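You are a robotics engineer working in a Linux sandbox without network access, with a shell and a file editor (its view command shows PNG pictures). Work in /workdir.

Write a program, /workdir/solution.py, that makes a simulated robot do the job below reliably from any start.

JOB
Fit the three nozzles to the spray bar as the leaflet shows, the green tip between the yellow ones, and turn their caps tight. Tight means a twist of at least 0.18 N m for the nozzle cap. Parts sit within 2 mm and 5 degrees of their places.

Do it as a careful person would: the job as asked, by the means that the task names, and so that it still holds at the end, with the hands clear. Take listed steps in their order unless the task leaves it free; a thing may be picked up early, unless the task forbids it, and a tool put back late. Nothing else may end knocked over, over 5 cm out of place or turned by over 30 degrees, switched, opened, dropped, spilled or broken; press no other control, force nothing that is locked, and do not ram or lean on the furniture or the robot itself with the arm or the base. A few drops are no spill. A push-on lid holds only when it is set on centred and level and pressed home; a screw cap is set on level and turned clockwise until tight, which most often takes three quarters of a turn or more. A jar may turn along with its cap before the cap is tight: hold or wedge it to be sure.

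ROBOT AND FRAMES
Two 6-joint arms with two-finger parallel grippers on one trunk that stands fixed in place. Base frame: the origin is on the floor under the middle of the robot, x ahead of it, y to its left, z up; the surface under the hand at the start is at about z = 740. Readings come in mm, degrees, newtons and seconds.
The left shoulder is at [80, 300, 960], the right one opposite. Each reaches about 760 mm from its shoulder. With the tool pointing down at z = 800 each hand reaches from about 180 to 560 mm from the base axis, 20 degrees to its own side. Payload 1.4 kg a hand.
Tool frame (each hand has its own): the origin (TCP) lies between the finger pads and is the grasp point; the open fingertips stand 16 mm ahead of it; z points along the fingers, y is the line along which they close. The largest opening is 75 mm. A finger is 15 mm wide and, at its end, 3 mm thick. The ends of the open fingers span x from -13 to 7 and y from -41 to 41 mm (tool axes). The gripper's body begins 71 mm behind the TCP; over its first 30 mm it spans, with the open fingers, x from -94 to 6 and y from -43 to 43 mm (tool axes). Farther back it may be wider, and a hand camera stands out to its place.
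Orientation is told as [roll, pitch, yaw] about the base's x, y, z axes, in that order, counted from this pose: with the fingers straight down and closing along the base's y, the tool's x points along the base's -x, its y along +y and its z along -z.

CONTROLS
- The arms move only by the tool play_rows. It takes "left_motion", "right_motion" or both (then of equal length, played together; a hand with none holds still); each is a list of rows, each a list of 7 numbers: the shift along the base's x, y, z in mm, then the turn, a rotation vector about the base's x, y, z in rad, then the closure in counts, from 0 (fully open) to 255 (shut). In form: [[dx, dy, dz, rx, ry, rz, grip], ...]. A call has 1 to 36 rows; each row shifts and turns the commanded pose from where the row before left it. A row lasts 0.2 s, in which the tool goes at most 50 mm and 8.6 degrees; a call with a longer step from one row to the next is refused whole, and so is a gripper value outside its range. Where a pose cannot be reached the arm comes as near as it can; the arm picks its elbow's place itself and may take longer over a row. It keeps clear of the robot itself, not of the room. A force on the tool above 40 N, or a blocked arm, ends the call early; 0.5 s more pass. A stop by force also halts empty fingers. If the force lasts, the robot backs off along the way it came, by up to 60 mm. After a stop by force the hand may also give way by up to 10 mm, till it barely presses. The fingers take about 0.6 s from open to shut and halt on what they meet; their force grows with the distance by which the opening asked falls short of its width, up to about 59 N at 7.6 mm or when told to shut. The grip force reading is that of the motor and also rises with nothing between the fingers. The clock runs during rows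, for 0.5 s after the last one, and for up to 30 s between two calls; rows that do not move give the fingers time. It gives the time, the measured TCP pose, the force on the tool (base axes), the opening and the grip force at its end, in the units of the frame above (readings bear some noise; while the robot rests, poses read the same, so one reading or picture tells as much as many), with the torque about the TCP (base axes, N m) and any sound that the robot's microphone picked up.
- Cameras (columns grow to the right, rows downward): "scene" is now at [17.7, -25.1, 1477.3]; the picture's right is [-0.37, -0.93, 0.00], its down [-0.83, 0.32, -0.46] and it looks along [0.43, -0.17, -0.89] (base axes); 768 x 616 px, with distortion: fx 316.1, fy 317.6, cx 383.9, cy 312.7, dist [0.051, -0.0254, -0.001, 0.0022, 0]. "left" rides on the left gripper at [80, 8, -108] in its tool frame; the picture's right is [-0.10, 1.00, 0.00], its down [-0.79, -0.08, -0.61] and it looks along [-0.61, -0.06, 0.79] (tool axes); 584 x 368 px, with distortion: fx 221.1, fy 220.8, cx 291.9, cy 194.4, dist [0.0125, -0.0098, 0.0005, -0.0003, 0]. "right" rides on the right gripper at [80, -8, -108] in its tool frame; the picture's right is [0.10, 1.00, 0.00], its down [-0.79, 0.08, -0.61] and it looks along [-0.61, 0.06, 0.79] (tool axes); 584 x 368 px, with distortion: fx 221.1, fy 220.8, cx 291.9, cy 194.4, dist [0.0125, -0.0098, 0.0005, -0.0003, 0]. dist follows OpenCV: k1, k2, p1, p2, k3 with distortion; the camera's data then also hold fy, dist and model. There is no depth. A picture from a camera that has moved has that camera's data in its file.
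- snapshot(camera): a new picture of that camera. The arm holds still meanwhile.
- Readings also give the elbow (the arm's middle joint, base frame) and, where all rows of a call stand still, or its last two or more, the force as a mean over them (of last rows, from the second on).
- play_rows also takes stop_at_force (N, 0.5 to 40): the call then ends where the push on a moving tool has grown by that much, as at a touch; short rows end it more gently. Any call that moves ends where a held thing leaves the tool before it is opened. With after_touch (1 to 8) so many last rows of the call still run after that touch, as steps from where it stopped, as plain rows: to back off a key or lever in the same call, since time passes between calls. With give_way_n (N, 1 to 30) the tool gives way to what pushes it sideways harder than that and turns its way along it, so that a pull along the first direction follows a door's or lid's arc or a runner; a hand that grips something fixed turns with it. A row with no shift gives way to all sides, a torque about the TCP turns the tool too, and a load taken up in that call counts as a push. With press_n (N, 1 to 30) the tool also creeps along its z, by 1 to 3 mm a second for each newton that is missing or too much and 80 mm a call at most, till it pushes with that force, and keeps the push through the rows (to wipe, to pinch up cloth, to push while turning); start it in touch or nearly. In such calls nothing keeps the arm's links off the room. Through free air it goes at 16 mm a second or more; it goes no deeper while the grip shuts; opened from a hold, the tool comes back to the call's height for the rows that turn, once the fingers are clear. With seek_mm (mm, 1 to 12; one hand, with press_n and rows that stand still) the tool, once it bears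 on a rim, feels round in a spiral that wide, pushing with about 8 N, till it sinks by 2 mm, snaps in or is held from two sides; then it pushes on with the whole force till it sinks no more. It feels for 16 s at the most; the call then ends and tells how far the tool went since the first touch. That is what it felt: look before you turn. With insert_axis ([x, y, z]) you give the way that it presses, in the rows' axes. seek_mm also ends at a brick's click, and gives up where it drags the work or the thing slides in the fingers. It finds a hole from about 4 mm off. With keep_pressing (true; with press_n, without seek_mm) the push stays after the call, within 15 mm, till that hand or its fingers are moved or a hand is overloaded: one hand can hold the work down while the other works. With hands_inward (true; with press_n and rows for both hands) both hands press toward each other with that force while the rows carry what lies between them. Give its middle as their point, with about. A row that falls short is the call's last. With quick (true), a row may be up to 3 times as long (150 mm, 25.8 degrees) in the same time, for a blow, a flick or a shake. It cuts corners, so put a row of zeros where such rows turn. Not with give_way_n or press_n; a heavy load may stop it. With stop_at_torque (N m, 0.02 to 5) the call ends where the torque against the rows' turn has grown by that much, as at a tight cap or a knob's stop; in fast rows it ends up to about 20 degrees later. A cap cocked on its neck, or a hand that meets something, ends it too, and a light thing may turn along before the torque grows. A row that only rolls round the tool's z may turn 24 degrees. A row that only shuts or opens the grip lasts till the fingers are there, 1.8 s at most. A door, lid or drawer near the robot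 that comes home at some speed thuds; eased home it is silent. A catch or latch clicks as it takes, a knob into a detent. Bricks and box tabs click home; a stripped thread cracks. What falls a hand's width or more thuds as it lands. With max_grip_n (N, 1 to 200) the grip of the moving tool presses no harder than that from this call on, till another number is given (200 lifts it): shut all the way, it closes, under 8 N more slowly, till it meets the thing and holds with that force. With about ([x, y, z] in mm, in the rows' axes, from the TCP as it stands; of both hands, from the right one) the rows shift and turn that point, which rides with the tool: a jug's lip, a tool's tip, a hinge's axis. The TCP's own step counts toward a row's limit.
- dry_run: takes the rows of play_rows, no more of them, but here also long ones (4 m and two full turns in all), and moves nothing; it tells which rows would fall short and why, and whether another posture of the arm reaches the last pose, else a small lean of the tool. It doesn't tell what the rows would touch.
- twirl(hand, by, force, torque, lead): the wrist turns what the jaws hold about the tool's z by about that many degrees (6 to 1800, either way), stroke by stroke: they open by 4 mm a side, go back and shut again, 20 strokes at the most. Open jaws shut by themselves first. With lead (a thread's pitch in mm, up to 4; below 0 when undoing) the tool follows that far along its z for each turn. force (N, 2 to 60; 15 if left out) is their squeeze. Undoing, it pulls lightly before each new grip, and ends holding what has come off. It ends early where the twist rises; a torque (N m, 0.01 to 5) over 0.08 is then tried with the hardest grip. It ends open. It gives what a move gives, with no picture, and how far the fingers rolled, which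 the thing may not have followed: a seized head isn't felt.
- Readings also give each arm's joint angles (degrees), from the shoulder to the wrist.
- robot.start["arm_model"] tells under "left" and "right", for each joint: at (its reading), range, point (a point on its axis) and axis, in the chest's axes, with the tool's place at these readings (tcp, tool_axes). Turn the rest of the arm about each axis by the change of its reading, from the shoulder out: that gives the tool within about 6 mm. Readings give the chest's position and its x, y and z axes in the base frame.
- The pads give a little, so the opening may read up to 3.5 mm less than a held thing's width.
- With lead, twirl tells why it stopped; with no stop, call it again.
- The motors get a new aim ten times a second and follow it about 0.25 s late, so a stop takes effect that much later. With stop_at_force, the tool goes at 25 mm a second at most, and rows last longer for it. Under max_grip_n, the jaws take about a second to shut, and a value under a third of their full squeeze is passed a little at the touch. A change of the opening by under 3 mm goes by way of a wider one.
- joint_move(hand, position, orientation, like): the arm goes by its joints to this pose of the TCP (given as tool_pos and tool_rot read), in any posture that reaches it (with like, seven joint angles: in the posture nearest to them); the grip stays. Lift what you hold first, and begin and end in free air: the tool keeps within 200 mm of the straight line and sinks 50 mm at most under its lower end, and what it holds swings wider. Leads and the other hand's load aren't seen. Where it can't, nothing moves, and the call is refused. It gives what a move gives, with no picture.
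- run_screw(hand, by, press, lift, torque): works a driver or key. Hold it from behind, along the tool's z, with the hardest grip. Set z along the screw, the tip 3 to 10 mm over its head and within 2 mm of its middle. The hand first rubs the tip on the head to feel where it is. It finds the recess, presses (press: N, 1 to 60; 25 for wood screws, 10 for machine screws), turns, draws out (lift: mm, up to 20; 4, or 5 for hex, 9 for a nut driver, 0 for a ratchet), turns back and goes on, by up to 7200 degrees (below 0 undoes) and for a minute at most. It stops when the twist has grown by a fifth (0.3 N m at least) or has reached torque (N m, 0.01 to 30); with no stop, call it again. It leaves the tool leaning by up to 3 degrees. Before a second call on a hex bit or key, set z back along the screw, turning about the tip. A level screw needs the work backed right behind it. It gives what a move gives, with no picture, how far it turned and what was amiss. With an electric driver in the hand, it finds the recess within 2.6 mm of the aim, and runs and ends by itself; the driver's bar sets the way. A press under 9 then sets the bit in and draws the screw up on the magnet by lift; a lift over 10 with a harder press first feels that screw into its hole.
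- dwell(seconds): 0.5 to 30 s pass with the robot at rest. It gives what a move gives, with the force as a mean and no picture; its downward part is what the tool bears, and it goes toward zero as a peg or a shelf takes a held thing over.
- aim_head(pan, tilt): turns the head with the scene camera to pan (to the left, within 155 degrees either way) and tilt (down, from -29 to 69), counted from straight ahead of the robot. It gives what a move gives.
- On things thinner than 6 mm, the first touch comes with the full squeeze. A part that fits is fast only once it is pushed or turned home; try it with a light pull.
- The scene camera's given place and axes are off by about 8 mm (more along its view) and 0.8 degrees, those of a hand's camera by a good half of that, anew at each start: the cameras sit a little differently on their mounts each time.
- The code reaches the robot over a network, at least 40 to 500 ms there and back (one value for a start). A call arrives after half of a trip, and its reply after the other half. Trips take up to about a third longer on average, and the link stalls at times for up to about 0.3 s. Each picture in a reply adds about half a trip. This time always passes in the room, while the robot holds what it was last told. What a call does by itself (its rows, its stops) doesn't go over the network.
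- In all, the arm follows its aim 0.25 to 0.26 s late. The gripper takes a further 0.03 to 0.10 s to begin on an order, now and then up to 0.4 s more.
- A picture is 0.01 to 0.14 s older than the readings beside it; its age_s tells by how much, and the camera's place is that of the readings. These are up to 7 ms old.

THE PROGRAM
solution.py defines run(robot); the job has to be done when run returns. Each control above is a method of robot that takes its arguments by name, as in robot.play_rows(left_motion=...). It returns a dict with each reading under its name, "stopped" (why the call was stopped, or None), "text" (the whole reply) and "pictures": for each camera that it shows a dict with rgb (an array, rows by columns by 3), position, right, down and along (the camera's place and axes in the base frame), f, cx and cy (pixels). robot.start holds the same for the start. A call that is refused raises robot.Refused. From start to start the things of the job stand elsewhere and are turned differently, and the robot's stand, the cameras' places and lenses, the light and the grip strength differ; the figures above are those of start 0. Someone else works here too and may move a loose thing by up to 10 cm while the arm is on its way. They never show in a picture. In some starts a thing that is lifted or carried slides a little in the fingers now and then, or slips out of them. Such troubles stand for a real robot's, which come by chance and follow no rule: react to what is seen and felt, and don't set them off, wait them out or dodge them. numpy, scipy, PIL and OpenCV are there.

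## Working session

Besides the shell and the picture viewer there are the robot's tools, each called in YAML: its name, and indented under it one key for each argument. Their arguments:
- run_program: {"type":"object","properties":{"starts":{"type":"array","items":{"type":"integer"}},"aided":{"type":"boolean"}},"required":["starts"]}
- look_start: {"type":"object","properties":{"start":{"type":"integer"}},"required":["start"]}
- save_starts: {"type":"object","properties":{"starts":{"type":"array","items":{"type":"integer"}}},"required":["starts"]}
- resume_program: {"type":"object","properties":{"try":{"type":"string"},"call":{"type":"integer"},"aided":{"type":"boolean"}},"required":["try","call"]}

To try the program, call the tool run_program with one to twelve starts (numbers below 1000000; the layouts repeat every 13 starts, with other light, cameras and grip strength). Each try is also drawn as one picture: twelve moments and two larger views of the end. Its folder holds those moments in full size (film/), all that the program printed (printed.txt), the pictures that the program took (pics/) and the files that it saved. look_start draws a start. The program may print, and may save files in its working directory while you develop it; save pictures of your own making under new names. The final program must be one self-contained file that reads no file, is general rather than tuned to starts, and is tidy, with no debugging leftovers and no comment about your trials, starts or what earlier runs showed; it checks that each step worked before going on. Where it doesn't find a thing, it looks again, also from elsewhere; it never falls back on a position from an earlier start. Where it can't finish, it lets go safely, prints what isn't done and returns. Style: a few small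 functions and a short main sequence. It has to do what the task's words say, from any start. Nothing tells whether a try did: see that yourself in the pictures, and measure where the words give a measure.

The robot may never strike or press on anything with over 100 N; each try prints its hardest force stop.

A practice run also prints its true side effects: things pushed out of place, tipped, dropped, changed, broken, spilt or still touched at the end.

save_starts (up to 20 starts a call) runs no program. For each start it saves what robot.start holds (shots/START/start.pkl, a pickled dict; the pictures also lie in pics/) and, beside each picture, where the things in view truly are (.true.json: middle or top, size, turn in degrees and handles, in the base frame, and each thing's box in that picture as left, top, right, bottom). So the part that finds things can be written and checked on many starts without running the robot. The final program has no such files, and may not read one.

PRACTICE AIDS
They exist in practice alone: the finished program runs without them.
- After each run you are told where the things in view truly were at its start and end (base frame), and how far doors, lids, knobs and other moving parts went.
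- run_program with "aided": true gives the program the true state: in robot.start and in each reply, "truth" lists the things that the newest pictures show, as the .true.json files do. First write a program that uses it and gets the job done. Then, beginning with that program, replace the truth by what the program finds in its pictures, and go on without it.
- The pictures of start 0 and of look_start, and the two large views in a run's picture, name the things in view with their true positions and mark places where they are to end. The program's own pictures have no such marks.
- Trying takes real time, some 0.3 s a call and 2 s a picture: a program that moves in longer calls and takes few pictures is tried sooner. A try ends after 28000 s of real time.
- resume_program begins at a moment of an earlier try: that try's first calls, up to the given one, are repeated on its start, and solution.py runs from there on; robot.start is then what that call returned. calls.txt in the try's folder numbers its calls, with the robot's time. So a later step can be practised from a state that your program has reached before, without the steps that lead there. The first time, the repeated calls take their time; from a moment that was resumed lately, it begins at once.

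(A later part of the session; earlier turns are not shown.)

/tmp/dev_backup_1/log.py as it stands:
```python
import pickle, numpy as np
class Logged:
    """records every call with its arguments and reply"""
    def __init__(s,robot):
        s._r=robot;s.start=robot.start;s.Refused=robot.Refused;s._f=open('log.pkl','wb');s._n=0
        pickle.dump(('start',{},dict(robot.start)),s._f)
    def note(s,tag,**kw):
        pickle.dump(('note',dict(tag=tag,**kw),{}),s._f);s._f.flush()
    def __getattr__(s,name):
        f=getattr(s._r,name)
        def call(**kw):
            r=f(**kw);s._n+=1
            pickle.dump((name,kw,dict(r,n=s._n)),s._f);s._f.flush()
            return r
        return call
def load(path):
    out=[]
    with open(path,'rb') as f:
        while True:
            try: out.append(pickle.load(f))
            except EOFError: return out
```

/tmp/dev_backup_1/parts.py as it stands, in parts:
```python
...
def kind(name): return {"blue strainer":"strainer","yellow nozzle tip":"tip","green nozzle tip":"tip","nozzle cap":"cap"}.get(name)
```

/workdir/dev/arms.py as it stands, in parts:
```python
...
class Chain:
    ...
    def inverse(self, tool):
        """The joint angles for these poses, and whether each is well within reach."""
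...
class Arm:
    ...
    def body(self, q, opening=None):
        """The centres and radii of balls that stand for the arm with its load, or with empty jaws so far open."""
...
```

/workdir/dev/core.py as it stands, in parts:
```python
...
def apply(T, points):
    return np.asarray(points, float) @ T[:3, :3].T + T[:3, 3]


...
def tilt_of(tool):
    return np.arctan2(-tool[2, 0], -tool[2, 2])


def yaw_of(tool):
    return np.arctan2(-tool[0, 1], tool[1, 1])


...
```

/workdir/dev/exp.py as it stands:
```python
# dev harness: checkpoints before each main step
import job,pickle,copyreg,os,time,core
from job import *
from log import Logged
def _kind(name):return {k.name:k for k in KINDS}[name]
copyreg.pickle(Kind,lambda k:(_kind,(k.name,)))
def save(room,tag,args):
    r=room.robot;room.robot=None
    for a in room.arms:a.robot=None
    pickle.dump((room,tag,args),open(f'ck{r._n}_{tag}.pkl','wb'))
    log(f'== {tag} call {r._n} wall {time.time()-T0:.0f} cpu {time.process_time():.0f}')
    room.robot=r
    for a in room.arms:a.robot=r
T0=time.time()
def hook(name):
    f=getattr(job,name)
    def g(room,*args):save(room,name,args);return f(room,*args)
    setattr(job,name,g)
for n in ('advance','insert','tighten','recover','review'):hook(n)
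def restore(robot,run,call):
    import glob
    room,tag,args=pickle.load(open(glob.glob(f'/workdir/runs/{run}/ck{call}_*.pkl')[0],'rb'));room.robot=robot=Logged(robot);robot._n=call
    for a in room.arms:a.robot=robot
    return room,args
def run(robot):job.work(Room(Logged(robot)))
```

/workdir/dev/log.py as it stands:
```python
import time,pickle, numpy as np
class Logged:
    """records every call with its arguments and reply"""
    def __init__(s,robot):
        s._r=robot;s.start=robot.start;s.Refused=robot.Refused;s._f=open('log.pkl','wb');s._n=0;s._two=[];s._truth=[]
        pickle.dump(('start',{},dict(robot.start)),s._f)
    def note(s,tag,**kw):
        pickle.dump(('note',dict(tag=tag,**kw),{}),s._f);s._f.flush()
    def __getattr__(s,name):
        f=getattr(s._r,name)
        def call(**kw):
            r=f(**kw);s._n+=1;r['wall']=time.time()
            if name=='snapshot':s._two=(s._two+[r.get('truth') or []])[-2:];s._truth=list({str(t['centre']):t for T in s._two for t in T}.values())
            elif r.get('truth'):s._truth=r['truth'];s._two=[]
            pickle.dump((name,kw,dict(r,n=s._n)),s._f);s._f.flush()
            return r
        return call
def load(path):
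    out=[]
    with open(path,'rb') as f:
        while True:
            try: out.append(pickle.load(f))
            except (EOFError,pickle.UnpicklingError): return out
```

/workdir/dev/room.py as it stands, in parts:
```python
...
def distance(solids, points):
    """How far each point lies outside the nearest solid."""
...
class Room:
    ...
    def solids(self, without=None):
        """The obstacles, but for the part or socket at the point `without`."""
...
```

```bash
cd /workdir; grep -n "TROUBLE" runs/020_start60/dev.txt; grep -v "^sight" runs/020_start60/dev.txt | cut -c1-190 | awk '/plan blue strainer \[5[01]/{f=1} f{print; n++} n>75{exit}'; cat dev/pics.py
```

```text
62:TROUBLE something is in the way of the right hand
375:TROUBLE the right camera does not find the bar
387:TROUBLE the right camera does not find the bar
plan blue strainer [516.93 -80.02 752.3 ] -> 1 2.47 right 22.5 50.0 True
   bar 0.84 138.0 [-3.47  2.04  2.08]
   cover blu 0.58 0.93
  seen 0.93 [519.77 -81.25 751.83]
  pick 15 [ -0.88   2.55 -30.62] [0. 0. 0.] 19.74
   bar 0.89 103.69 [-5.56  2.33  1.9 ]
   cover blu 0.48 0.86
  seen 0.86 [519.65 -81.36 752.78]
  pick 0 [  1.48   1.   -13.14] [-1.44 -0.72 -1.12] 3.78
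TROUBLE something is in the way of the right hand
== recover call 111 wall 372 cpu 23
== advance call 116 wall 397 cpu 23
   bar 0.92 143.0 [-1.07  1.21  1.37]
   bar 0.93 211.73 [-1.98  1.92  0.88]
inspect blue strainer 1.02 [517.59 -81.85 752.83] [-0.02 -0.01  1.  ] <blue s [511.0, -74.0, 753.0] t0 y28.0>
plan blue strainer [517.59 -81.85 752.83] -> 1 2.52 right 22.5 50.0 True
   bar 0.82 141.0 [-3.11 -0.19  2.45]
   cover blu 0.55 0.93
  seen 0.93 [519.74 -81.26 751.77]
  pick 15 [ -1.58   0.41 -31.7 ] [0. 0. 0.] 18.71
   bar 0.87 106.0 [-5.8   2.79  1.84]
   cover blu 0.51 0.79
  seen 0.79 [519.27 -81.51 752.8 ]
  pick 0 [  1.61   3.06 -15.6 ] [-0.59 -0.24 -0.06] 3.59
   bar 0.75 91.0 [-2.89  1.44  0.44]
   cover blu 0.46 0.68
  seen 0.68 [519.76 -82.31 752.5 ]
  pick 0 [ -2.95  -1.23 -10.66] [ 0.25 -0.12  2.94] 0.74
   bar 0.88 75.0 [-5.03  2.83  1.87]
   cover blu 0.42 0.63
  seen 0.63 [519.92 -81.85 752.65]
  pick 0 [0.34 1.53 0.86] [0.89 0.08 2.27] 1.84
   bar 0.85 72.0 [-6.15  2.79  1.49]
   cover blu 0.37 0.57
  seen 0.57 [519.77 -82.4  752.89]
  pick 0 [0.23 0.05 1.82] [ 0.68 -0.13  0.74] 2.74
   bar 0.81 71.0 [-5.89  3.03  1.85]
   cover blu 0.37 0.51
  seen 0.51 [520.04 -82.51 752.65]
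  pick 0 [2.13 1.09 1.35] [-0.48 -1.42  0.04] 4.07
  width 16.0 [ 5.43 -1.44 16.3 ] <blue s [510.0, -72.0, 754.0] t0 y29.0>
== insert call 147 wall 533 cpu 33
stations 1.83 22.5 [565.95 -47.61 864.44]
   bar 0.89 230.28 [-0.81 -0.55  0.19]
   bar 0.82 188.86 [-0.98  0.11  0.36]
   load 0.64 69 [-4.37 -2.45 22.68] [ 0.49 -0.21] moved [-1.63 -0.58  0.14] <blue s [536.0, -153.0, 860.0] t2 y31.0>
   cover blu 0.44 0.64
   miss [-1.1  -1.17 -1.07] <blue s [539.0, -153.0, 842.0] t1 y32.0>
   bar 0.84 198.0 [-1.28  1.8   1.28]
   load 0.69 74 [-1.05 -2.7   5.14] [ 0.07 -0.2 ] moved [-0.11  0.08  0.16] <blue s [539.0, -153.0, 842.0] t1 y32.0>
   cover blu 0.47 0.69
   miss [ 0.53 -0.71  0.07] <blue s [540.0, -151.0, 844.0] t1 y32.0>
   down [1.   0.87 2.93] <blue s [541.0, -149.0, 825.0] t1 y32.0>
   bar 0.83 181.8 [-0.13 -0.06  1.43]
   seat reach [7.73]
  seated <blue s [540.0, -150.0, 806.0] t0 y28.0>
== advance call 166 wall 604 cpu 35
inspect blue strainer 0.95 [ 476.88 -118.34  753.9 ] [ 0.   -0.02  1.  ] <blue s [472.0, -112.0, 753.0] t0 y-83.0>
plan blue strainer [ 476.88 -118.34  753.9 ] -> 2 1.22 right 22.5 40.0 True
   cover blu 0.56 0.96
  seen 0.96 [ 478.98 -118.8   753.6 ]
  pick 15 [  2.87  -2.17 -26.5 ] [0. 0. 0.] 38.37
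   cover blu 0.5 0.95
  seen 0.95 [ 477.09 -116.8   753.69]
  pick 0 [ -0.76   3.05 -13.94] [-0.05 -0.43 -0.73] 25.19
   cover blu 0.45 0.92
  seen 0.92 [ 476.8  -116.81  753.59]
  pick 0 [0.54 0.16 1.65] [-0.66 -0.72 -2.04] 23.81
   cover blu 0.44 0.93
  seen 0.93 [ 477.11 -117.14  754.34]
  pick 0 [-0.81  0.15 -0.09] [ 0.14 -0.86 -1.41] 23.62
  width 15.8 [ 9.36 -0.44 15.68] <blue s [472.0, -112.0, 754.0] t1 y-83.0>
== insert call 191 wall 698 cpu 41
stations 1.78 7.5 [ 564.36 -157.54  897.28]
   bar 0.87 120.43 [-0.48 -0.46  2.39]
   bar 0.96 251.0 [-0.37 -0.57 -0.23]
# pics.py run call call ... -> z.png
import sys
from crops import *
S={r['n']:r['pictures'][k['camera']]['rgb'] for n,k,r in load(f'/workdir/runs/{sys.argv[1]}/log.pkl') if n=='snapshot'}
ims=[]
for c in map(int,sys.argv[2:]):
    n=max(n for n in S if n<=c);im=Image.fromarray(S[n]);ImageDraw.Draw(im).text((2,2),str(n),fill='yellow');ims.append(im)
sheet(ims,2)
```

```bash
cd /workdir/dev; python3 pics.py 020_start73 104 107 129 205 208 211; cat track.py; python3 track.py 020_start73 100 115; grep -n "" ../runs/020_start73/calls.txt | sed -n 100,116p | cut -c1-200
```

```text
# commanded minus measured pose, call by call
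import sys
from job import *
from log import load
def track(run):
    L=load(f'/workdir/runs/{run}/log.pkl');st=L[0][2];ch={s:Chain(st,s) for s in ('left','right')}
    rd=lambda r,s:frame(r[s+'_tool_pos'],Rotation.from_euler('xyz',r[s+'_tool_rot'],degrees=True).as_matrix()@DOWN)
    cmd={s:rd(st,s) for s in ch}
    for n,k,r in L[1:]:
        if n=='play_rows':
            s='left' if 'left_motion' in k else 'right'
            for row in k[s+'_motion']:cmd[s]=nudged(cmd[s],np.array(row[:6]))
            g=gap(rd(r,s),cmd[s]);q=ch[s].inverse(cmd[s])[0]/DEG
            if r['stopped']:cmd[s]=rd(r,s)
            yield r['n'],s,len(k[s+'_motion']),np.r_[g[:3],g[3:]/DEG],q,ch[s].inverse(rd(r,s))[0]/DEG,r
        if n=='joint_move':
            s=k['hand'];cmd[s]=frame(k['position'],Rotation.from_euler('xyz',k['orientation'],degrees=True).as_matrix()@DOWN);g=gap(rd(r,s),cmd[s])
            yield r['n'],s,0,np.r_[g[:3],g[3:]/DEG],ch[s].inverse(cmd[s])[0]/DEG,ch[s].inverse(rd(r,s))[0]/DEG,r
def extra(r):return ' | '.join(l for l in r['text'].split('\n') if not l.startswith(('left_','right_','time_s','chest','head','left joints','right joints')) and l.strip())
if __name__=='__main__':
    np.set_printoptions(precision=0,suppress=True,linewidth=200)
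    for n,s,m,g,q,qm,r in track(sys.argv[1]):
        if any(int(a)<=n<=int(b) for a,b in zip(sys.argv[2::2],sys.argv[3::2])):print(n,s[0],m,g.round(),q.round(),(qm-q).round(),extra(r)[:230])
101 r 12 [-3.  0.  0. -0.  0. -0.] [ 17.  38.  81.  31. -34. -39.] [ 0. -0.  1. -0.  0.  0.] 
103 r 2 [-1.  0.  1. -0. -0. -0.] [ 17.  38.  81.  31. -34. -39.] [ 0. -1.  1. -0.  0.  0.] 
104 r 9 [-1. -2. -3. -0.  1.  0.] [ 27.  33. 101.  -3.   4.   8.] [-0.  0. -0.  0. -0. -0.] 
106 r 2 [-3. -0.  3.  0. -0. -0.] [ 26.  36. 100.  -3.  -0.   5.] [ 0. -1.  1. -0.  0.  0.] 
107 r 6 [ 0. -2.  5. -0. -0.  1.] [ 28.  39. 100.  -7.   4.   9.] [-0. -1.  0.  1. -1. -1.] 
109 r 2 [ 0.  2. -3. -0.  0. -0.] [ 26.  34. 101.  -5.  -1.   3.] [ 0.  1. -0. -0.  0.  0.] 
110 r 8 [ 0. -1. 16. -0. -0.  0.] [ 29.  42. 101. -12.   6.  10.] [ 0. -3.  0.  2.  0. -0.] 
111 l 5 [ 1. -0. -0. -0. -0.  0.] [44.  7. 82. 94.  1.  5.] [-0. -0.  0. -0.  0. -0.] 
112 l 2 [ 0. -0. -0. -0. -0.  0.] [44.  7. 82. 94.  1.  5.] [-0. -0.  0. -0.  0. -0.] 
113 r 5 [ 0. -1. 16. -0. -1.  0.] [ 29.  42. 101. -12.   6.  10.] [ 0. -3.  0.  2.  0. -1.] 
114 r 2 [ 0. -8. 17. -1. -1. -3.] [ 29.  42. 101. -12.   6.  10.] [ 0. -3.  1.  3.  4.  1.] 
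115 r 4 [ -3.  -2. -11.  -0.   1.  -0.] [ 29.  32. 100.  -1.  10.  11.] [-0.  1.  1. -1.  0.  0.] 
100:100 167.0 s snapshot
101:101 170.4 s play_rows
102:102 170.5 s snapshot
103:103 177.6 s play_rows
104:104 180.1 s play_rows
105:105 180.1 s snapshot
106:106 181.5 s play_rows
107:107 183.3 s play_rows
108:108 183.4 s snapshot
109:109 184.6 s play_rows
110:110 186.8 s play_rows
111:111 188.4 s play_rows
112:112 189.6 s play_rows
113:113 191.2 s play_rows
114:114 197.0 s play_rows
115:115 198.4 s play_rows
116:116 202.7 s play_rows
```

View /workdir/z.png

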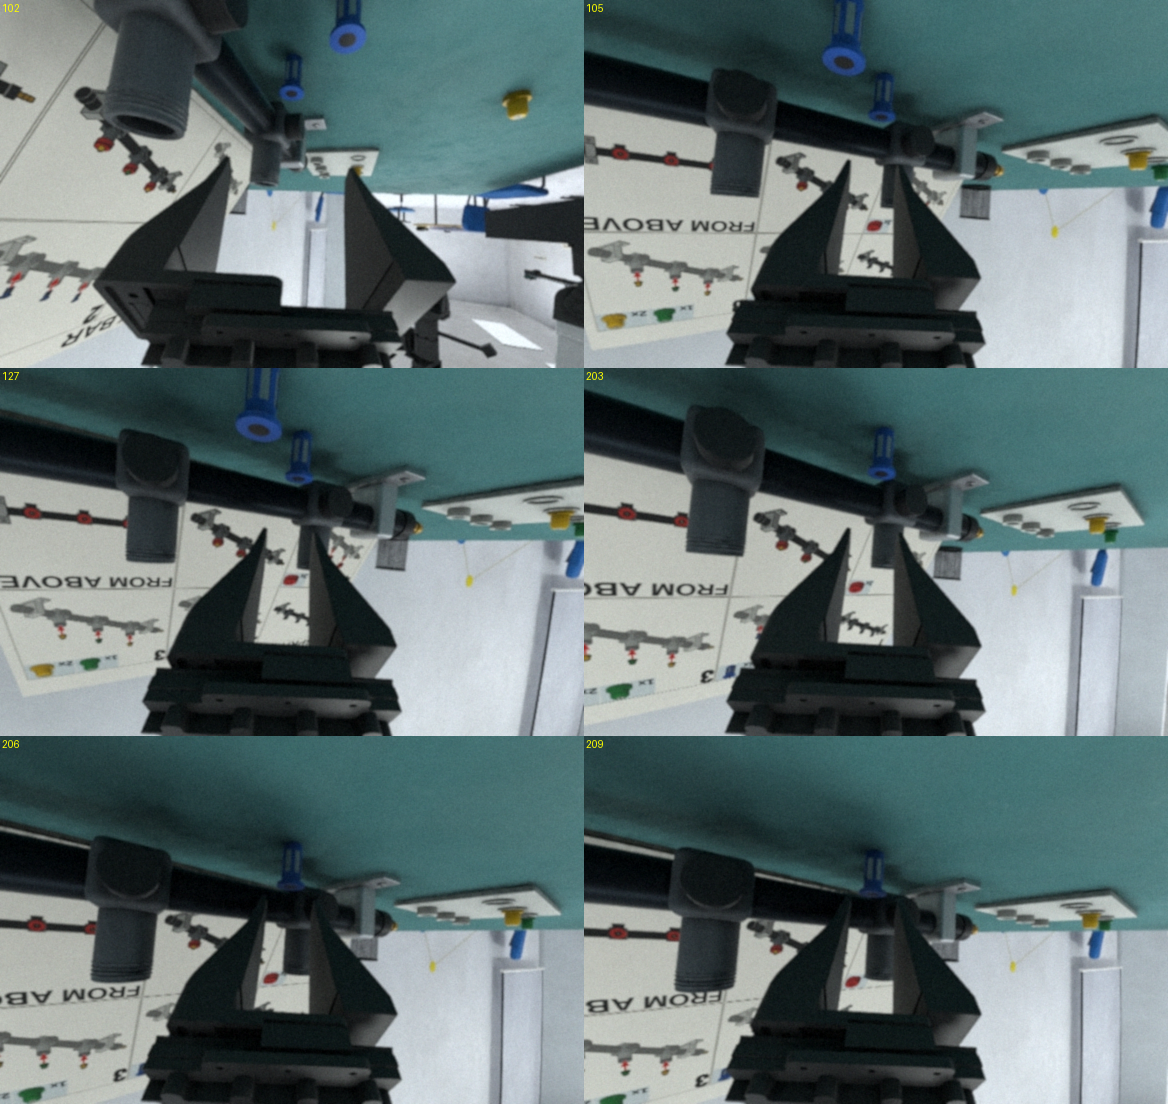

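```bash
cd /workdir/dev; cat > an10.py <<'E'
import sys,pickle,glob
from exp import *
np.set_printoptions(precision=1,suppress=True,linewidth=200)
for run,call in [a.split(':') for a in sys.argv[1:]]:
    room,tag,args=pickle.load(open(glob.glob(f'/workdir/runs/{run}/ck{call}_*.pkl')[0],'rb'))
    arm=room.arms[1]
    tool=arm.to_bar@arm.tool
    print(run,call,'tool in bar',apply(inv(room.bar),tool[:3,3]),'raw',apply(inv(room.bar),arm.tool[:3,3]),'yaw',yaw_of(tool)/DEG,'tilt',tilt_of(tool)/DEG,'open',arm.opening, 'F',arm.reply['right_contact_force'],arm.reply['right_moment'])
    q=arm.chain.inverse(tool)[0]
    pts,r=arm.body(q)
    sol=room.solids(apply(room.bar,(-29,76,-70)))
    D=np.array([distance([s],pts)-r for s in sol])
    for k in np.argsort(D.ravel())[:6]:
        i,j=np.unravel_index(k,D.shape)
        print('  ',D[i,j].round(1),'solid at',apply(inv(room.bar),inv(sol[i][0])[:3,3]),sol[i][1],sol[i][2],'bead',apply(inv(tool),pts[j]),r[j].round(1),'in bar',apply(inv(room.bar),pts[j]))
    print('  table',(pts[:,2]-r-TABLE).min(), apply(inv(tool),pts[(pts[:,2]-r).argmin()]))
E
python3 an10.py 020_start73:110 020_start73:132 020_start73:212 020_start73:240 020_start60:111; ls ../runs/020_start73/*.pkl | tr '\n' ' '
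```

```text
020_start73 110 tool in bar [-32.9  75.9 -41.6] raw [-34.9  79.8 -39.9] yaw 22.376999822970667 tilt 50.19273397193851 open 29.0 F [-5.7, -3.2, 9.4] [-0.14, -0.02, -0.04]
   2.2 solid at [  0.  18. -49.] [  0.   0. 232.] 13 bead [ -3.5 -16.   11.5] 1.5 in bar [-16.4  65.4 -46.1]
   3.2 solid at [-15. 110. -49.] [ 0.  0. 15.] 10.6 bead [-3.5 16.  11.5] 1.5 in bar [-28.9  94.9 -46.4]
   4.4 solid at [-15. 110. -49.] [ 0.  0. 15.] 10.6 bead [ 1.  16.  11.5] 1.5 in bar [-31.5  93.7 -49.9]
   4.5 solid at [  0.  18. -49.] [  0.   0. 232.] 13 bead [  1.  -16.   11.5] 1.5 in bar [-19.   64.3 -49.5]
   5.1 solid at [  0.  18. -49.] [  0.   0. 232.] 13 bead [ -8.  -16.5   6. ] 2.0 in bar [-17.5  64.5 -39.1]
   5.3 solid at [-15. 110. -49.] [ 0.  0. 15.] 10.6 bead [-8.  16.5  6. ] 2.0 in bar [-30.3  94.9 -39.4]
  table 28.68147337588323 [ 5.5 16.  11.5]
020_start73 132 tool in bar [-31.1  74.7 -41.7] raw [-34.5  78.5 -38.2] yaw 22.111558363878512 tilt 55.253342871838235 open 29.0 F [-7.4, -3.0, 10.1] [-0.13, -0.07, -0.13]
   0.3 solid at [  0.  18. -49.] [  0.   0. 232.] 13 bead [ -3.5 -16.   11.5] 1.5 in bar [-14.3  64.3 -45.2]
   2.2 solid at [  0.  18. -49.] [  0.   0. 232.] 13 bead [  1.  -16.   11.5] 1.5 in bar [-16.7  63.3 -48.9]
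   4.2 solid at [  0.  18. -49.] [  0.   0. 232.] 13 bead [ -8.  -16.5   6. ] 2.0 in bar [-15.9  63.2 -38.3]
   4.4 solid at [-15. 110. -49.] [ 0.  0. 15.] 10.6 bead [-3.5 16.  11.5] 1.5 in bar [-26.7  93.9 -45.6]
   4.8 solid at [  0.  18. -49.] [  0.   0. 232.] 13 bead [  5.5 -16.   11.5] 1.5 in bar [-19.   62.3 -52.6]
   5.1 solid at [-15. 110. -49.] [ 0.  0. 15.] 10.6 bead [ 1.  16.  11.5] 1.5 in bar [-29.   92.8 -49.3]
  table 21.76449663567098 [  85.    0. -119.]
020_start73 212 tool in bar [-33.8  76.1 -45.3] raw [-37.4  79.3 -42.9] yaw 30.576403474983458 tilt 50.38673244723326 open 29.3 F [-7.3, -7.0, 12.2] [0.19, -0.02, 0.16]
   1.5 solid at [  0.  18. -49.] [  0.   0. 232.] 13 bead [ -3.5 -16.1  11.5] 1.5 in bar [-16.  68. -50.]
   2.9 solid at [  0.  18. -49.] [  0.   0. 232.] 13 bead [ -8.  -16.6   6. ] 2.0 in bar [-16.9  66.9 -43.1]
   3.1 solid at [-15. 110. -49.] [ 0.  0. 15.] 10.6 bead [-3.5 16.1 11.5] 1.5 in bar [-32.7  95.7 -49.9]
   4.5 solid at [  0.  18. -49.] [  0.   0. 232.] 13 bead [  1.  -16.1  11.5] 1.5 in bar [-18.5  66.5 -53.5]
   4.7 solid at [-15. 110. -49.] [ 0.  0. 15.] 10.6 bead [-8.  16.6  6. ] 2.0 in bar [-34.1  95.4 -42.9]
   6.3 solid at [-15. 110. -49.] [ 0.  0. 15.] 10.6 bead [ 1.  16.2 11.5] 1.5 in bar [-35.2  94.2 -53.4]
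  table 25.029987083390665 [  5.5 -16.1  11.5]
020_start73 240 tool in bar [-34.3  74.2 -52.4] raw [-37.8  77.6 -49.8] yaw 30.77141520417966 tilt 53.275925416805514 open 29.0 F [0.5, 0.4, 1.5] [-0.05, 0.07, 0.09]
   2.5 solid at [  0.  18. -49.] [  0.   0. 232.] 13 bead [ -8.  -16.5   6. ] 2.0 in bar [-17.5  65.1 -49.9]
   3.6 solid at [  0.  18. -49.] [  0.   0. 232.] 13 bead [-14.  -18.2  -1.3] 3.7 in bar [-18.5  62.3 -40.7]
   3.6 solid at [  0.  18. -49.] [  0.   0. 232.] 13 bead [ -3.5 -16.   11.5] 1.5 in bar [-16.3  66.5 -56.8]
   5.7 solid at [-15. 110. -49.] [ 0.  0. 15.] 10.6 bead [-8.  16.5  6. ] 2.0 in bar [-34.6  93.3 -49.2]
   6.1 solid at [-15. 110. -49.] [ 0.  0. 15.] 10.6 bead [-3.5 16.  11.5] 1.5 in bar [-33.   93.8 -56.1]
   7.4 solid at [  0.  18. -49.] [  0.   0. 232.] 13 bead [  1.  -16.   11.5] 1.5 in bar [-18.7  65.2 -60.4]
  table 16.173361096084363 [  85.   -0. -119.]
020_start60 111 tool in bar [-30.3  74.9 -39.6] raw [-33.9  78.  -37.5] yaw 22.09316200261443 tilt 50.55260291843194 open 29.0 F [-8.5, -4.4, 11.4] [-0.19, -0.02, -0.09]
   0.2 solid at [  0.  18. -49.] [  0.   0. 232.] 13 bead [ -3.5 -16.   11.5] 1.5 in bar [-13.8  64.4 -44. ]
   2.0 solid at [  0.  18. -49.] [  0.   0. 232.] 13 bead [  1.  -16.   11.5] 1.5 in bar [-16.5  63.2 -47.4]
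   4.2 solid at [  0.  18. -49.] [  0.   0. 232.] 13 bead [ -8.  -16.5   6. ] 2.0 in bar [-15.   63.5 -37. ]
   4.7 solid at [  0.  18. -49.] [  0.   0. 232.] 13 bead [  5.5 -16.   11.5] 1.5 in bar [-19.1  62.1 -50.9]
   4.7 solid at [-15. 110. -49.] [ 0.  0. 15.] 10.6 bead [-3.5 16.  11.5] 1.5 in bar [-26.3  93.9 -44.4]
   5.2 solid at [-15. 110. -49.] [ 0.  0. 15.] 10.6 bead [ 1.  16.  11.5] 1.5 in bar [-28.9  92.7 -47.9]
  table 30.664870143681014 [ 5.5 16.  11.5]
../runs/020_start73/ck110_recover.pkl ../runs/020_start73/ck115_advance.pkl ../runs/020_start73/ck132_recover.pkl ../runs/020_start73/ck137_advance.pkl ../runs/020_start73/ck157_insert.pkl ../runs/020_start73/ck176_advance.pkl ../runs/020_start73/ck191_advance.pkl ../runs/020_start73/ck212_recover.pkl ../runs/020_start73/ck217_advance.pkl ../runs/020_start73/ck240_recover.pkl ../runs/020_start73/ck245_advance.pkl ../runs/020_start73/ck261_recover.pkl ../runs/020_start73/ck265_review.pkl ../runs/020_start73/ck274_advance.pkl ../runs/020_start73/ck283_recover.pkl ../runs/020_start73/ck287_advance.pkl ../runs/020_start73/ck296_recover.pkl ../runs/020_start73/ck300_advance.pkl ../runs/020_start73/ck323_recover.pkl ../runs/020_start73/ck328_advance.pkl ../runs/020_start73/ck337_recover.pkl ../runs/020_start73/ck341_advance.pkl ../runs/020_start73/ck350_recover.pkl ../runs/020_start73/ck354_advance.pkl ../runs/020_start73/ck363_recover.pkl ../runs/020_start73/ck367_advance.pkl ../runs/020_start73/ck376_recover.pkl ../runs/020_start73/ck380_advance.pkl ../runs/020_start73/ck415_recover.pkl ../runs/020_start73/ck420_advance.pkl ../runs/020_start73/ck433_advance.pkl ../runs/020_start73/ck450_recover.pkl ../runs/020_start73/ck455_advance.pkl ../runs/020_start73/ck473_recover.pkl ../runs/020_start73/ck478_advance.pkl ../runs/020_start73/ck488_recover.pkl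 ../runs/020_start73/ck493_advance.pkl ../runs/020_start73/ck50_advance.pkl ../runs/020_start73/ck515_recover.pkl ../runs/020_start73/ck520_advance.pkl ../runs/020_start73/ck535_recover.pkl ../runs/020_start73/ck540_advance.pkl ../runs/020_start73/ck549_recover.pkl ../runs/020_start73/ck70_insert.pkl ../runs/020_start73/ck91_advance.pkl ../runs/020_start73/log.pkl 
```

```bash
cd /workdir/dev; cat > an11.py <<'E'
import sys,pickle,glob
from exp import *
np.set_printoptions(precision=1,suppress=True,linewidth=200)
for call in sys.argv[2:]:
    room,tag,args=pickle.load(open(glob.glob(f'/workdir/runs/{sys.argv[1]}/ck{call}_*.pkl')[0],'rb'))
    print(call,[(p.kind.name[:3],apply(inv(room.bar),p.centre).round()) for p in room.parts if p.kind is STRAINER],[(k.name[:3],apply(inv(room.bar),c).round()) for k,c in room.tried[-1:]])
E
python3 an11.py 020_start73 110 132 212 261 283 296 323 337 350 363 376 415 433 450 473 488 549; python3 pics.py 020_start73 250 256 260 283 ; grep -v "^sight\|   bar" ../runs/020_start73/dev.txt | cut -c1-190 | sed -n 150,230p
```

```text
110 [('blu', array([-26.,  77., -71.])), ('blu', array([-64.,  37., -68.]))] [('blu', array([-24.,  76., -68.]))]
132 [('blu', array([-25.,  76., -71.])), ('blu', array([-64.,  37., -68.]))] [('blu', array([-24.,  76., -68.]))]
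212 [('blu', array([-26.,  80., -72.]))] [('blu', array([-24.,  79., -68.]))]
261 [('blu', array([-25.,  79., -68.])), ('blu', array([-237.,  917.,  -68.]))] [('blu', array([-237.,  917.,  -68.]))]
283 [('blu', array([-24.,  79., -68.])), ('blu', array([ 156., 1280.,  -68.]))] [('blu', array([ 156., 1280.,  -68.]))]
296 [('blu', array([-24.,  79., -68.])), ('blu', array([ 140., 1127.,  -68.]))] [('blu', array([ 140., 1127.,  -68.]))]
323 [('blu', array([-25.,  79., -68.])), ('blu', array([-27.,  80., -71.]))] [('blu', array([-27.,  56., -68.]))]
337 [('blu', array([-24.,  79., -68.])), ('blu', array([ 136., 1104.,  -68.]))] [('blu', array([ 136., 1104.,  -68.]))]
350 [('blu', array([-25.,  79., -68.])), ('blu', array([ 144., 1167.,  -68.]))] [('blu', array([ 144., 1167.,  -68.]))]
363 [('blu', array([-25.,  79., -68.])), ('blu', array([ 162., 1342.,  -68.]))] [('blu', array([ 162., 1342.,  -68.]))]
376 [('blu', array([-25.,  79., -68.])), ('blu', array([ 135., 1103.,  -68.]))] [('blu', array([ 135., 1103.,  -68.]))]
415 [('blu', array([-25.,  79., -68.])), ('blu', array([-26.,  78., -71.]))] [('blu', array([-34.,  90., -68.]))]
433 [('blu', array([-25.,  79., -68.]))] [('blu', array([-25.,  79., -68.]))]
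450 [('blu', array([-26.,  82., -72.]))] [('blu', array([-25.,  82., -68.]))]
473 [('blu', array([-27.,  82., -71.]))] [('blu', array([-25.,  82., -68.]))]
488 [('blu', array([-25.,  82., -68.]))] [('blu', array([-25.,  82., -68.]))]
549 [('blu', array([-24.,  82., -68.])), ('blu', array([ 139., 1131.,  -68.]))] [('blu', array([ 139., 1131.,  -68.]))]
  pick 0 [  2.39   3.18 -10.71] [-1.76 -1.42 -2.3 ] 3.67
   cover blu 0.41 0.38
  seen 0.38 [519.67 -78.52 752.2 ]
  pick 0 [ -2.37   1.02 -11.49] [-0.32 -1.19  0.7 ] 0.93
TROUBLE something is in the way of the right hand
== recover call 415 wall 1306 cpu 98
== advance call 420 wall 1314 cpu 98
  shoves left 3.97 0.0 55.0 1 1 [-24.74  86.71 -49.  ]
  shoves right 3.9 0.0 50.0 1 1 [-24.74  86.71 -49.  ]
  shove [-1.38 -0.08 -1.38] [-3.5, 6.7, 1.3]
  shove [-0.95  1.08 -1.25] [-4.7, 6.3, 1.1]
  shove [ 0.06 -2.61 -1.47] [3.5, -4.7, -1.5]
== advance call 433 wall 1353 cpu 102
inspect blue strainer 0.93 [517.28 -74.93 752.38] [-0.01 -0.02  1.  ] <blue s [510.0, -69.0, 753.0] t0 y27.0>
plan blue strainer [517.28 -74.93 752.38] -> 1 2.93 right 30.0 45.0 True
   cover blu 0.56 0.9
  seen 0.9 [518.81 -74.92 751.72]
  pick 15 [ -0.78   4.93 -31.27] [0. 0. 0.] 19.87
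   cover blu 0.52 0.75
  seen 0.75 [519.51 -74.82 751.93]
  pick 0 [ -0.2   0.4 -18.6] [ 0.32 -0.34  2.54] 2.26
TROUBLE something is in the way of the right hand
== recover call 450 wall 1405 cpu 110
== advance call 455 wall 1412 cpu 110
inspect blue strainer 0.97 [517.54 -75.85 752.47] [-0.03 -0.01  1.  ] <blue s [510.0, -69.0, 753.0] t0 y27.0>
plan blue strainer [517.54 -75.85 752.47] -> 1 2.97 right 30.0 50.0 True
   cover blu 0.57 0.86
  seen 0.86 [519.06 -75.22 751.81]
  pick 15 [ -1.48   0.82 -31.96] [0. 0. 0.] 19.5
   cover blu 0.41 0.55
  seen 0.55 [518.85 -74.62 752.07]
  pick 0 [  0.43   3.54 -14.49] [-0.01 -0.7  -0.28] 1.64
   cover blu 0.37 0.27
TROUBLE the blue strainer is no longer where it was
== recover call 473 wall 1459 cpu 117
== advance call 478 wall 1467 cpu 117
  shoves left 3.4 -7.5 55.0 1 1 [-23.6   89.48 -49.  ]
  shoves right 3.6 15.0 60.0 1 1 [-26.71  89.24 -49.  ]
  shove [-1.35 -2.06 -2.21] [-1.7, -1.3, 3.3]
TROUBLE the right arm did not get there: stopped in row 3 (right hand): the force on the tool passed its limit at 40 N (the readings are from after the stop); the commanded pose is now the m
== recover call 488 wall 1498 cpu 121
== advance call 493 wall 1505 cpu 121
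inspect blue strainer 0.84 [516.7  -75.11 752.7 ] [-0.02 -0.02  1.  ] <blue s [510.0, -69.0, 753.0] t0 y27.0>
plan blue strainer [516.7  -75.11 752.7 ] -> 1 2.54 right 30.0 50.0 True
   cover blu 0.59 0.89
  seen 0.89 [519.8  -74.89 751.47]
  pick 15 [  0.7    3.46 -30.26] [0. 0. 0.] 19.86
   cover blu 0.52 0.6
  seen 0.6 [519.54 -75.08 752.15]
  pick 0 [ -0.16   0.77 -17.9 ] [ 0.64 -0.18  1.86] 2.53
TROUBLE something is in the way of the right hand
== recover call 515 wall 1567 cpu 128
== advance call 520 wall 1575 cpu 128
  shoves left 2.59 -7.5 60.0 1 0 [-19.48  57.91 -49.  ]
  shoves right 2.72 22.5 55.0 1 0 [-20.06  62.01 -49.  ]
  shove [-3.15 -0.44 -2.37] [-0.8, -1.3, 2.4]
TROUBLE the right arm did not get there: stopped in row 3 (right hand): the force on the tool passed its limit at 40 N (the readings are from after the stop); the commanded pose is now the m
== recover call 535 wall 1618 cpu 135
== advance call 540 wall 1624 cpu 135
TROUBLE no hand can look there
== recover call 549 wall 1647 cpu 137
```

View /workdir/z.png

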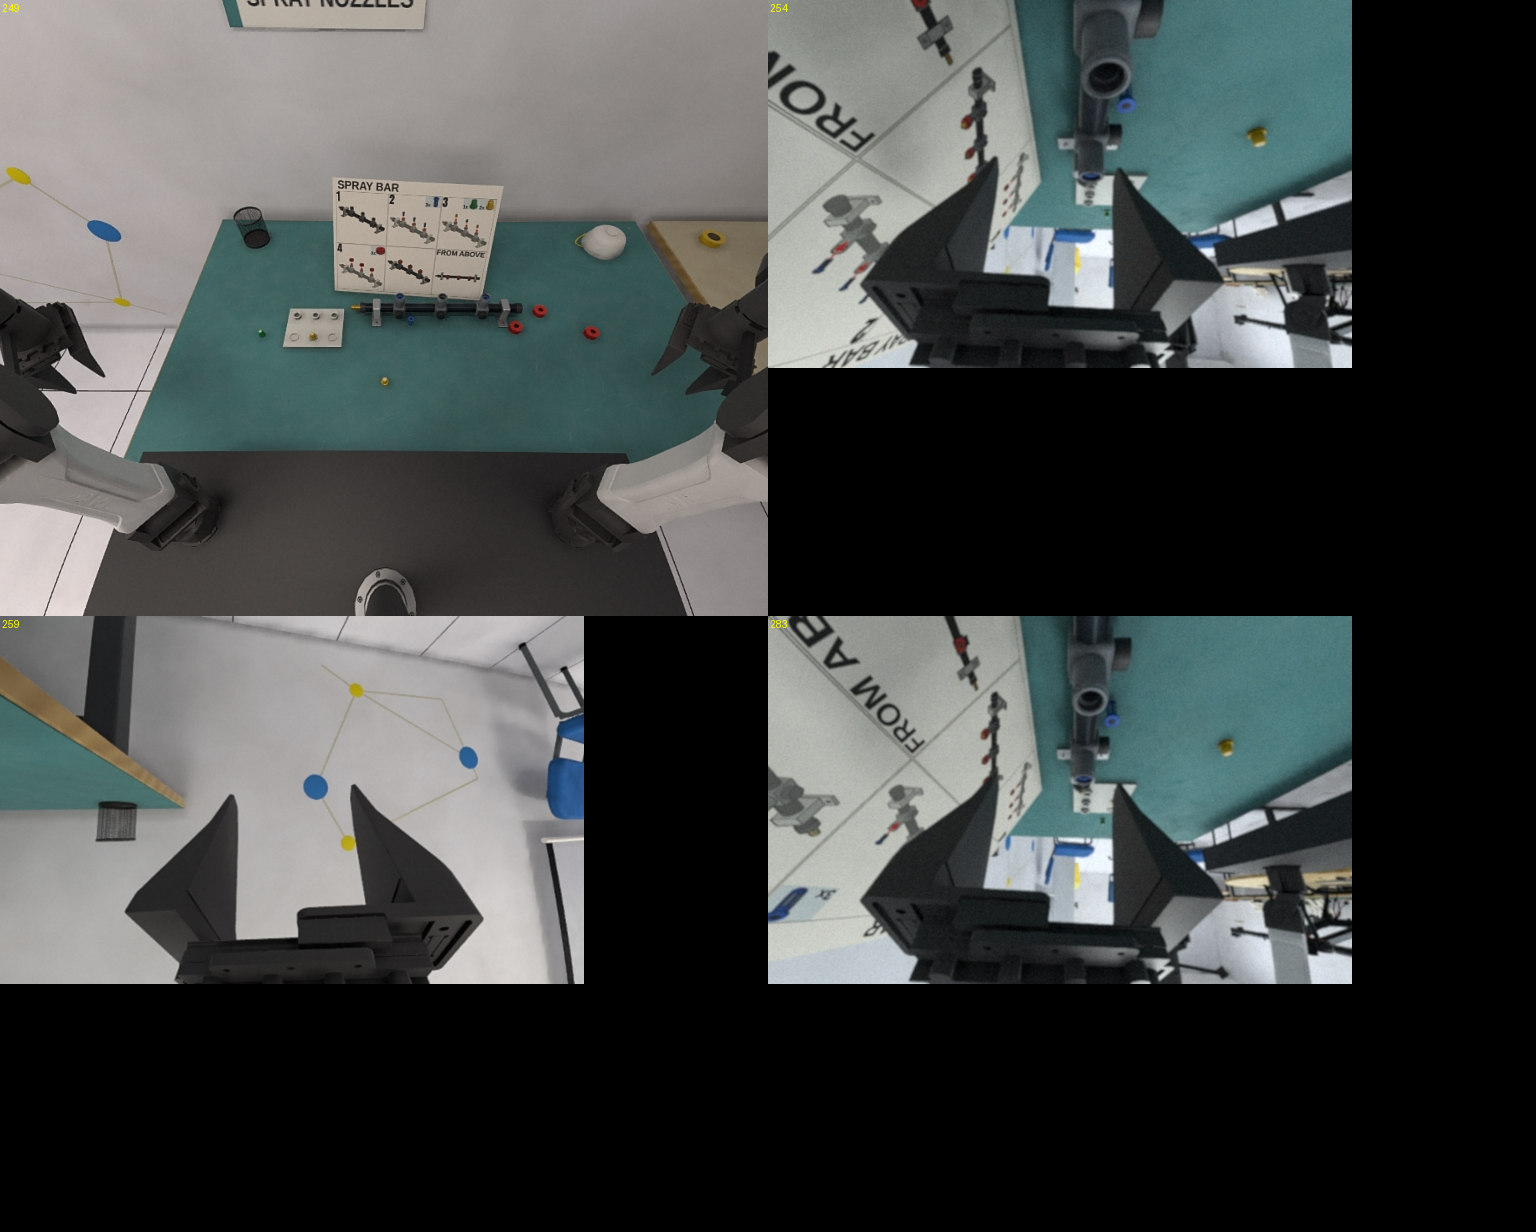

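```bash
cd /workdir; grep -v "^sight" runs/020_start64/dev.txt | cut -c1-170 | awk '/TROUBLE/{if(!f){for(i=NR-12;i<NR;i++)print a[i]};f=1} {a[NR]=$0} f{print; n++} n>70{exit}'
```

```text
TROUBLE the left camera does not find the bar
== recover call 27 wall 82 cpu 5
TROUBLE the left camera does not find the bar
== recover call 56 wall 163 cpu 8
TROUBLE the left camera does not find the bar
== recover call 85 wall 256 cpu 13
TROUBLE the left camera does not find the bar
== recover call 114 wall 359 cpu 17
TROUBLE the left camera does not find the bar
== recover call 143 wall 471 cpu 21
TROUBLE the left camera does not find the bar
== recover call 172 wall 588 cpu 26
TROUBLE the left camera does not find the bar
== recover call 201 wall 693 cpu 30
TROUBLE the left camera does not find the bar
== recover call 230 wall 791 cpu 35
misfit [0.96 1.1  1.07 1.56 1.16 0.78] [538.93 -99.63 823.5 ]
== advance call 282 wall 956 cpu 43
inspect blue strainer 0.96 [629.16 187.42 753.53] [-0.02 -0.03  1.  ] <blue s [628.0, 187.0, 753.0] t0 y12.0>
plan blue strainer [629.16 187.42 753.53] -> 0 1.42 left -15.0 40.0 True
   cover blu 0.56 0.79
  seen 0.79 [629.95 188.33 752.36]
  pick 15 [ -0.67   3.54 -34.7 ] [0. 0. 0.] 36.64
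   cover blu 0.53 0.85
  seen 0.85 [629.66 188.05 752.04]
  pick 0 [ -0.56   0.37 -17.1 ] [ 0.07 -0.57  1.34] 22.61
   cover blu 0.46 0.68
  seen 0.68 [629.63 188.4  752.57]
  pick 0 [-0.88  0.43  0.89] [ 0.55 -0.78  1.07] 15.84
  width 15.7 [ 7.78  0.82 14.9 ] <blue s [628.0, 186.0, 754.0] t1 y12.0>
== insert call 300 wall 1009 cpu 48
stations 2.0 -37.5 [533.92 -98.49 894.21]
   bar 0.85 144.66 [-0.72  0.61  1.29]
   bar 0.9 265.7 [-1.76 -0.2  -0.15]
   load 0.61 65 [-2.05  2.87 26.78] [-1.64  0.72] moved [-1.36  0.55  0.9 ] <blue s [538.0, 13.0, 864.0] t2 y-9.0>
   cover blu 0.5 0.61
   miss [-0.43 -1.04  1.29] <blue s [539.0, 7.0, 845.0] t3 y-10.0>
   bar 0.88 260.43 [0.03 1.45 0.21]
   load 0.64 67 [-1.75 -2.69  8.37] [-0.71 -0.1 ] moved [0.1  0.07 0.2 ] <blue s [539.0, 7.0, 845.0] t3 y-10.0>
   cover blu 0.51 0.64
   miss [0.2  0.16 0.34] <blue s [540.0, 10.0, 844.0] t3 y-10.0>
   down [-0.38  0.72  2.55] <blue s [540.0, 10.0, 825.0] t3 y-10.0>
   bar 0.89 270.25 [0.27 0.96 1.02]
   seat reach [8.66]
  seated <blue s [540.0, 10.0, 806.0] t0 y-11.0>
== advance call 319 wall 1061 cpu 51
   bar 0.92 177.0 [-1.36  2.09  1.84]
   bar 0.73 97.74 [-0.94  0.3   2.14]
inspect blue strainer 1.03 [486.35 -10.91 752.22] [-0.02 -0.02  1.  ] <blue s [486.0, -12.0, 753.0] t0 y-108.0>
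plan blue strainer [486.35 -10.91 752.22] -> 1 1.2 right 30.0 40.0 True
   bar 0.9 155.0 [-3.16  3.08  2.77]
   cover blu 0.55 0.88
  seen 0.88 [487.7  -11.36 750.93]
  pick 15 [  1.87   5.6  -28.7 ] [0. 0. 0.] 34.37
   bar 0.84 107.0 [-2.95  3.31  3.12]
   cover blu 0.54 0.94
  seen 0.94 [487.4  -11.87 751.29]
  pick 0 [ -1.     0.71 -15.82] [ 0.85 -0.01  1.35] 24.4
   bar 0.75 69.0 [-2.35  3.08  1.84]
   cover blu 0.46 0.88
  seen 0.88 [487.62 -11.55 750.95]
  pick 0 [-1.55  0.02  1.21] [0.72 0.08 0.25] 21.7
  width 15.7 [ 6.14 -1.19 15.88] <blue s [485.0, -11.0, 754.0] t1 y-108.0>
== insert call 341 wall 1127 cpu 58
stations 1.61 22.5 [497.96 -19.41 895.22]
   bar 0.9 195.4 [-2.45  0.35  0.26]
   bar 0.95 228.5 [-0.06  0.24  0.15]
   load 0.75 81 [-2.23 -0.81 29.13] [-2.94  1.81] moved [-1.02 -0.35  0.86] <blue s [538.0, -101.0, 866.0] t3 y-114.0>
   cover blu 0.47 0.75
   miss [ 0.71 -0.38 -0.31] <blue s [542.0, -103.0, 843.0] t2 y-114.0>
   bar 0.94 232.0 [-0.73  2.46  0.18]
```

```bash
cd /workdir; grep -v "^sight" runs/020_start60/dev.txt | grep -B9 -A4 "does not find" | cut -c1-170; echo; grep -v "^sight" runs/020_start55/dev.txt | grep -B32 -A22 "not come tight" | cut -c1-170
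```

```text
  stroke 32.8 104.46 0.09 [-5.9, -3.7, 1.1] False .0, -40.0, 821.0] t0 y-84.0>
  stroke 32.8 42.95 -0.18 [-2.2, -0.5, -1.7] stopped in row 7 (right hand): the torque grew by the amount 0, -40.0, 821.0] t0 y-129.0>
   snug 3.0 0.23
   snug 6.0 0.37
   snug 9.0 0.41
   snug 12.0 0.52
   snug 15.0 0.71
  stroke 32.3 10.83 0.71 [9.7, 1.7, -0.5] False 0, -40.0, 821.0] t0 y-141.0>
   bar 0.96 25.0 [-0.92 -1.05  1.77]
TROUBLE the right camera does not find the bar
== recover call 560 wall 1884 cpu 92
== tighten call 564 wall 1890 cpu 92
   bar 0.97 176.0 [-0.99  0.88  0.88]
   bar 0.98 45.0 [-1.    0.56  2.84]
   seat fit 0.84 110.51 [  0.65  -0.08 -11.73] [-0.55 -0.07]
   nose [0.65 0.64]
tighten right 40.0 82.5 105.0 -11.73
  stroke 32.9 0.29 -0.36 [-8.2, -2.0, -2.0] stopped in row 3 (right hand): the torque grew by the amount 0, -40.0, 821.0] t0 y-141.0>
   snug 3.0 0.76
  stroke 32.8 0.17 0.76 [13.0, 1.7, 0.2] False 0, -40.0, 821.0] t0 y-141.0>
   bar 0.92 23.0 [-0.5  -0.39  1.26]
TROUBLE the right camera does not find the bar
== recover call 582 wall 1928 cpu 93
== tighten call 586 wall 1933 cpu 93
   bar 0.97 172.27 [-1.24  1.87  0.74]
   bar 0.98 63.0 [-1.4   0.14  3.56]

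   miss [-0.46  0.77  0.64] <yellow [540.0, -260.0, 829.0] t0 y-99.0> <nozzle [540.0, -260.0, 839.0] t0 y-91.0>
   down [0.03 0.32 3.74] <yellow [540.0, -261.0, 829.0] t0 y-99.0> <nozzle [540.0, -260.0, 827.0] t0 y-91.0>
   bar 0.92 194.0 [-0.58  0.1  -1.45]
   seat fit 0.83 109.0 [ 0.41  0.34 -5.68] [-0.98  1.44]
   nose [0.68 0.51]
  seated <yellow [540.0, -261.0, 829.0] t0 y-99.0> <nozzle [540.0, -260.0, 827.0] t0 y-91.0>
== tighten call 501 wall 1730 cpu 100
   bar 0.99 190.0 [-0.33  2.67  2.49]
   bar 0.96 68.0 [-1.64  1.13 -0.34]
   seat fit 0.9 119.0 [-0.01 -0.06 -5.03] [-1.34 -0.05]
   nose [0.65 0.68]
tighten right 40.0 82.5 105.0 -5.03
  stroke 32.4 104.24 0.09 [-5.8, -4.8, 0.6] False 0.0, -40.0, 826.0] t0 y15.0>
  stroke 32.9 104.44 0.1 [-8.0, -5.7, 0.7] False .0, -40.0, 826.0] t0 y-90.0>
  stroke 32.7 104.14 0.06 [-4.7, -4.2, -0.2] False .0, -40.0, 825.0] t0 y166.0>
  stroke 32.7 104.23 0.13 [-5.7, -6.2, -0.2] False 0.0, -40.0, 825.0] t0 y62.0>
  stroke 32.9 104.29 0.1 [-6.8, -5.4, 1.6] False .0, -40.0, 824.0] t0 y-43.0>
  stroke 32.4 104.17 0.07 [-3.1, -3.0, 0.2] False 0, -40.0, 824.0] t0 y-147.0>
  stroke 32.7 104.39 0.08 [-4.8, -3.7, 2.5] False .0, -40.0, 823.0] t0 y108.0>
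  stroke 32.9 104.41 0.1 [-1.8, -2.0, 0.9] False 40.0, -40.0, 822.0] t0 y4.0>
  stroke 32.4 104.34 0.11 [-9.2, -6.4, 1.0] False 0, -40.0, 822.0] t0 y-101.0>
  stroke 32.9 104.81 0.13 [-7.2, -5.4, 0.5] False .0, -40.0, 821.0] t0 y154.0>
  stroke 32.9 46.03 -0.11 [-0.6, -1.9, -0.3] stopped in row 8 (right hand): the torque grew by the amount .0, -40.0, 821.0] t0 y107.0>
   snug 3.0 0.34
   snug 6.0 0.43
   snug 9.0 0.51
   snug 12.0 0.48
   snug 15.0 0.82
  stroke 32.7 11.49 0.82 [8.2, -0.8, 2.3] False 0.0, -40.0, 821.0] t0 y96.0>
   bar 0.96 27.0 [-1.48 -0.6  -0.47]
   bar 0.84 67.28 [-7.    6.95  0.5 ]
   seat fit 0.61 79.99 [ 0.49 -4.57 -8.27] [ 0.67 -1.72]
TROUBLE the cap has not come tight
== recover call 567 wall 1967 cpu 102
== tighten call 571 wall 1972 cpu 102
   bar 0.95 182.0 [-1.26  2.27  0.43]
   bar 0.99 77.94 [-1.12  0.54 -0.86]
   seat fit 0.93 122.62 [  0.51  -0.14 -11.44] [0.68 0.09]
   nose [0.66 0.67]
tighten right 35.0 75.0 105.0 -11.44
  stroke 32.9 1.0 -0.33 [-7.2, -0.9, -3.0] stopped in row 2 (right hand): the torque grew by the amount 0.0, -40.0, 821.0] t0 y97.0>
   snug 3.0 0.49
   snug 6.0 0.62
  stroke 32.7 1.64 0.62 [7.9, 1.5, -0.5] False 0.0, -40.0, 821.0] t0 y94.0>
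   bar 1.0 33.0 [-1.74  1.71  0.59]
   bar 0.96 82.9 [-1.76  2.6   0.32]
   seat fit 0.89 118.0 [  0.75   0.01 -11.82] [ 1.15 -0.84]
   nose [0.62 0.67]
  tight <yellow [540.0, -40.0, 829.0] t0 y-116.0> <nozzle [540.0, -40.0, 821.0] t0 y94.0>
== tighten call 592 wall 2009 cpu 102
   bar 0.98 131.16 [ 0.11 -0.13  1.68]
   bar 0.98 121.0 [-0.29  0.12  0.1 ]
   seat fit 0.78 103.0 [ 0.06 -0.21 -5.17] [-1.57  0.86]
   nose [0.32 0.31]
tighten right 40.0 67.5 105.0 -5.17
```

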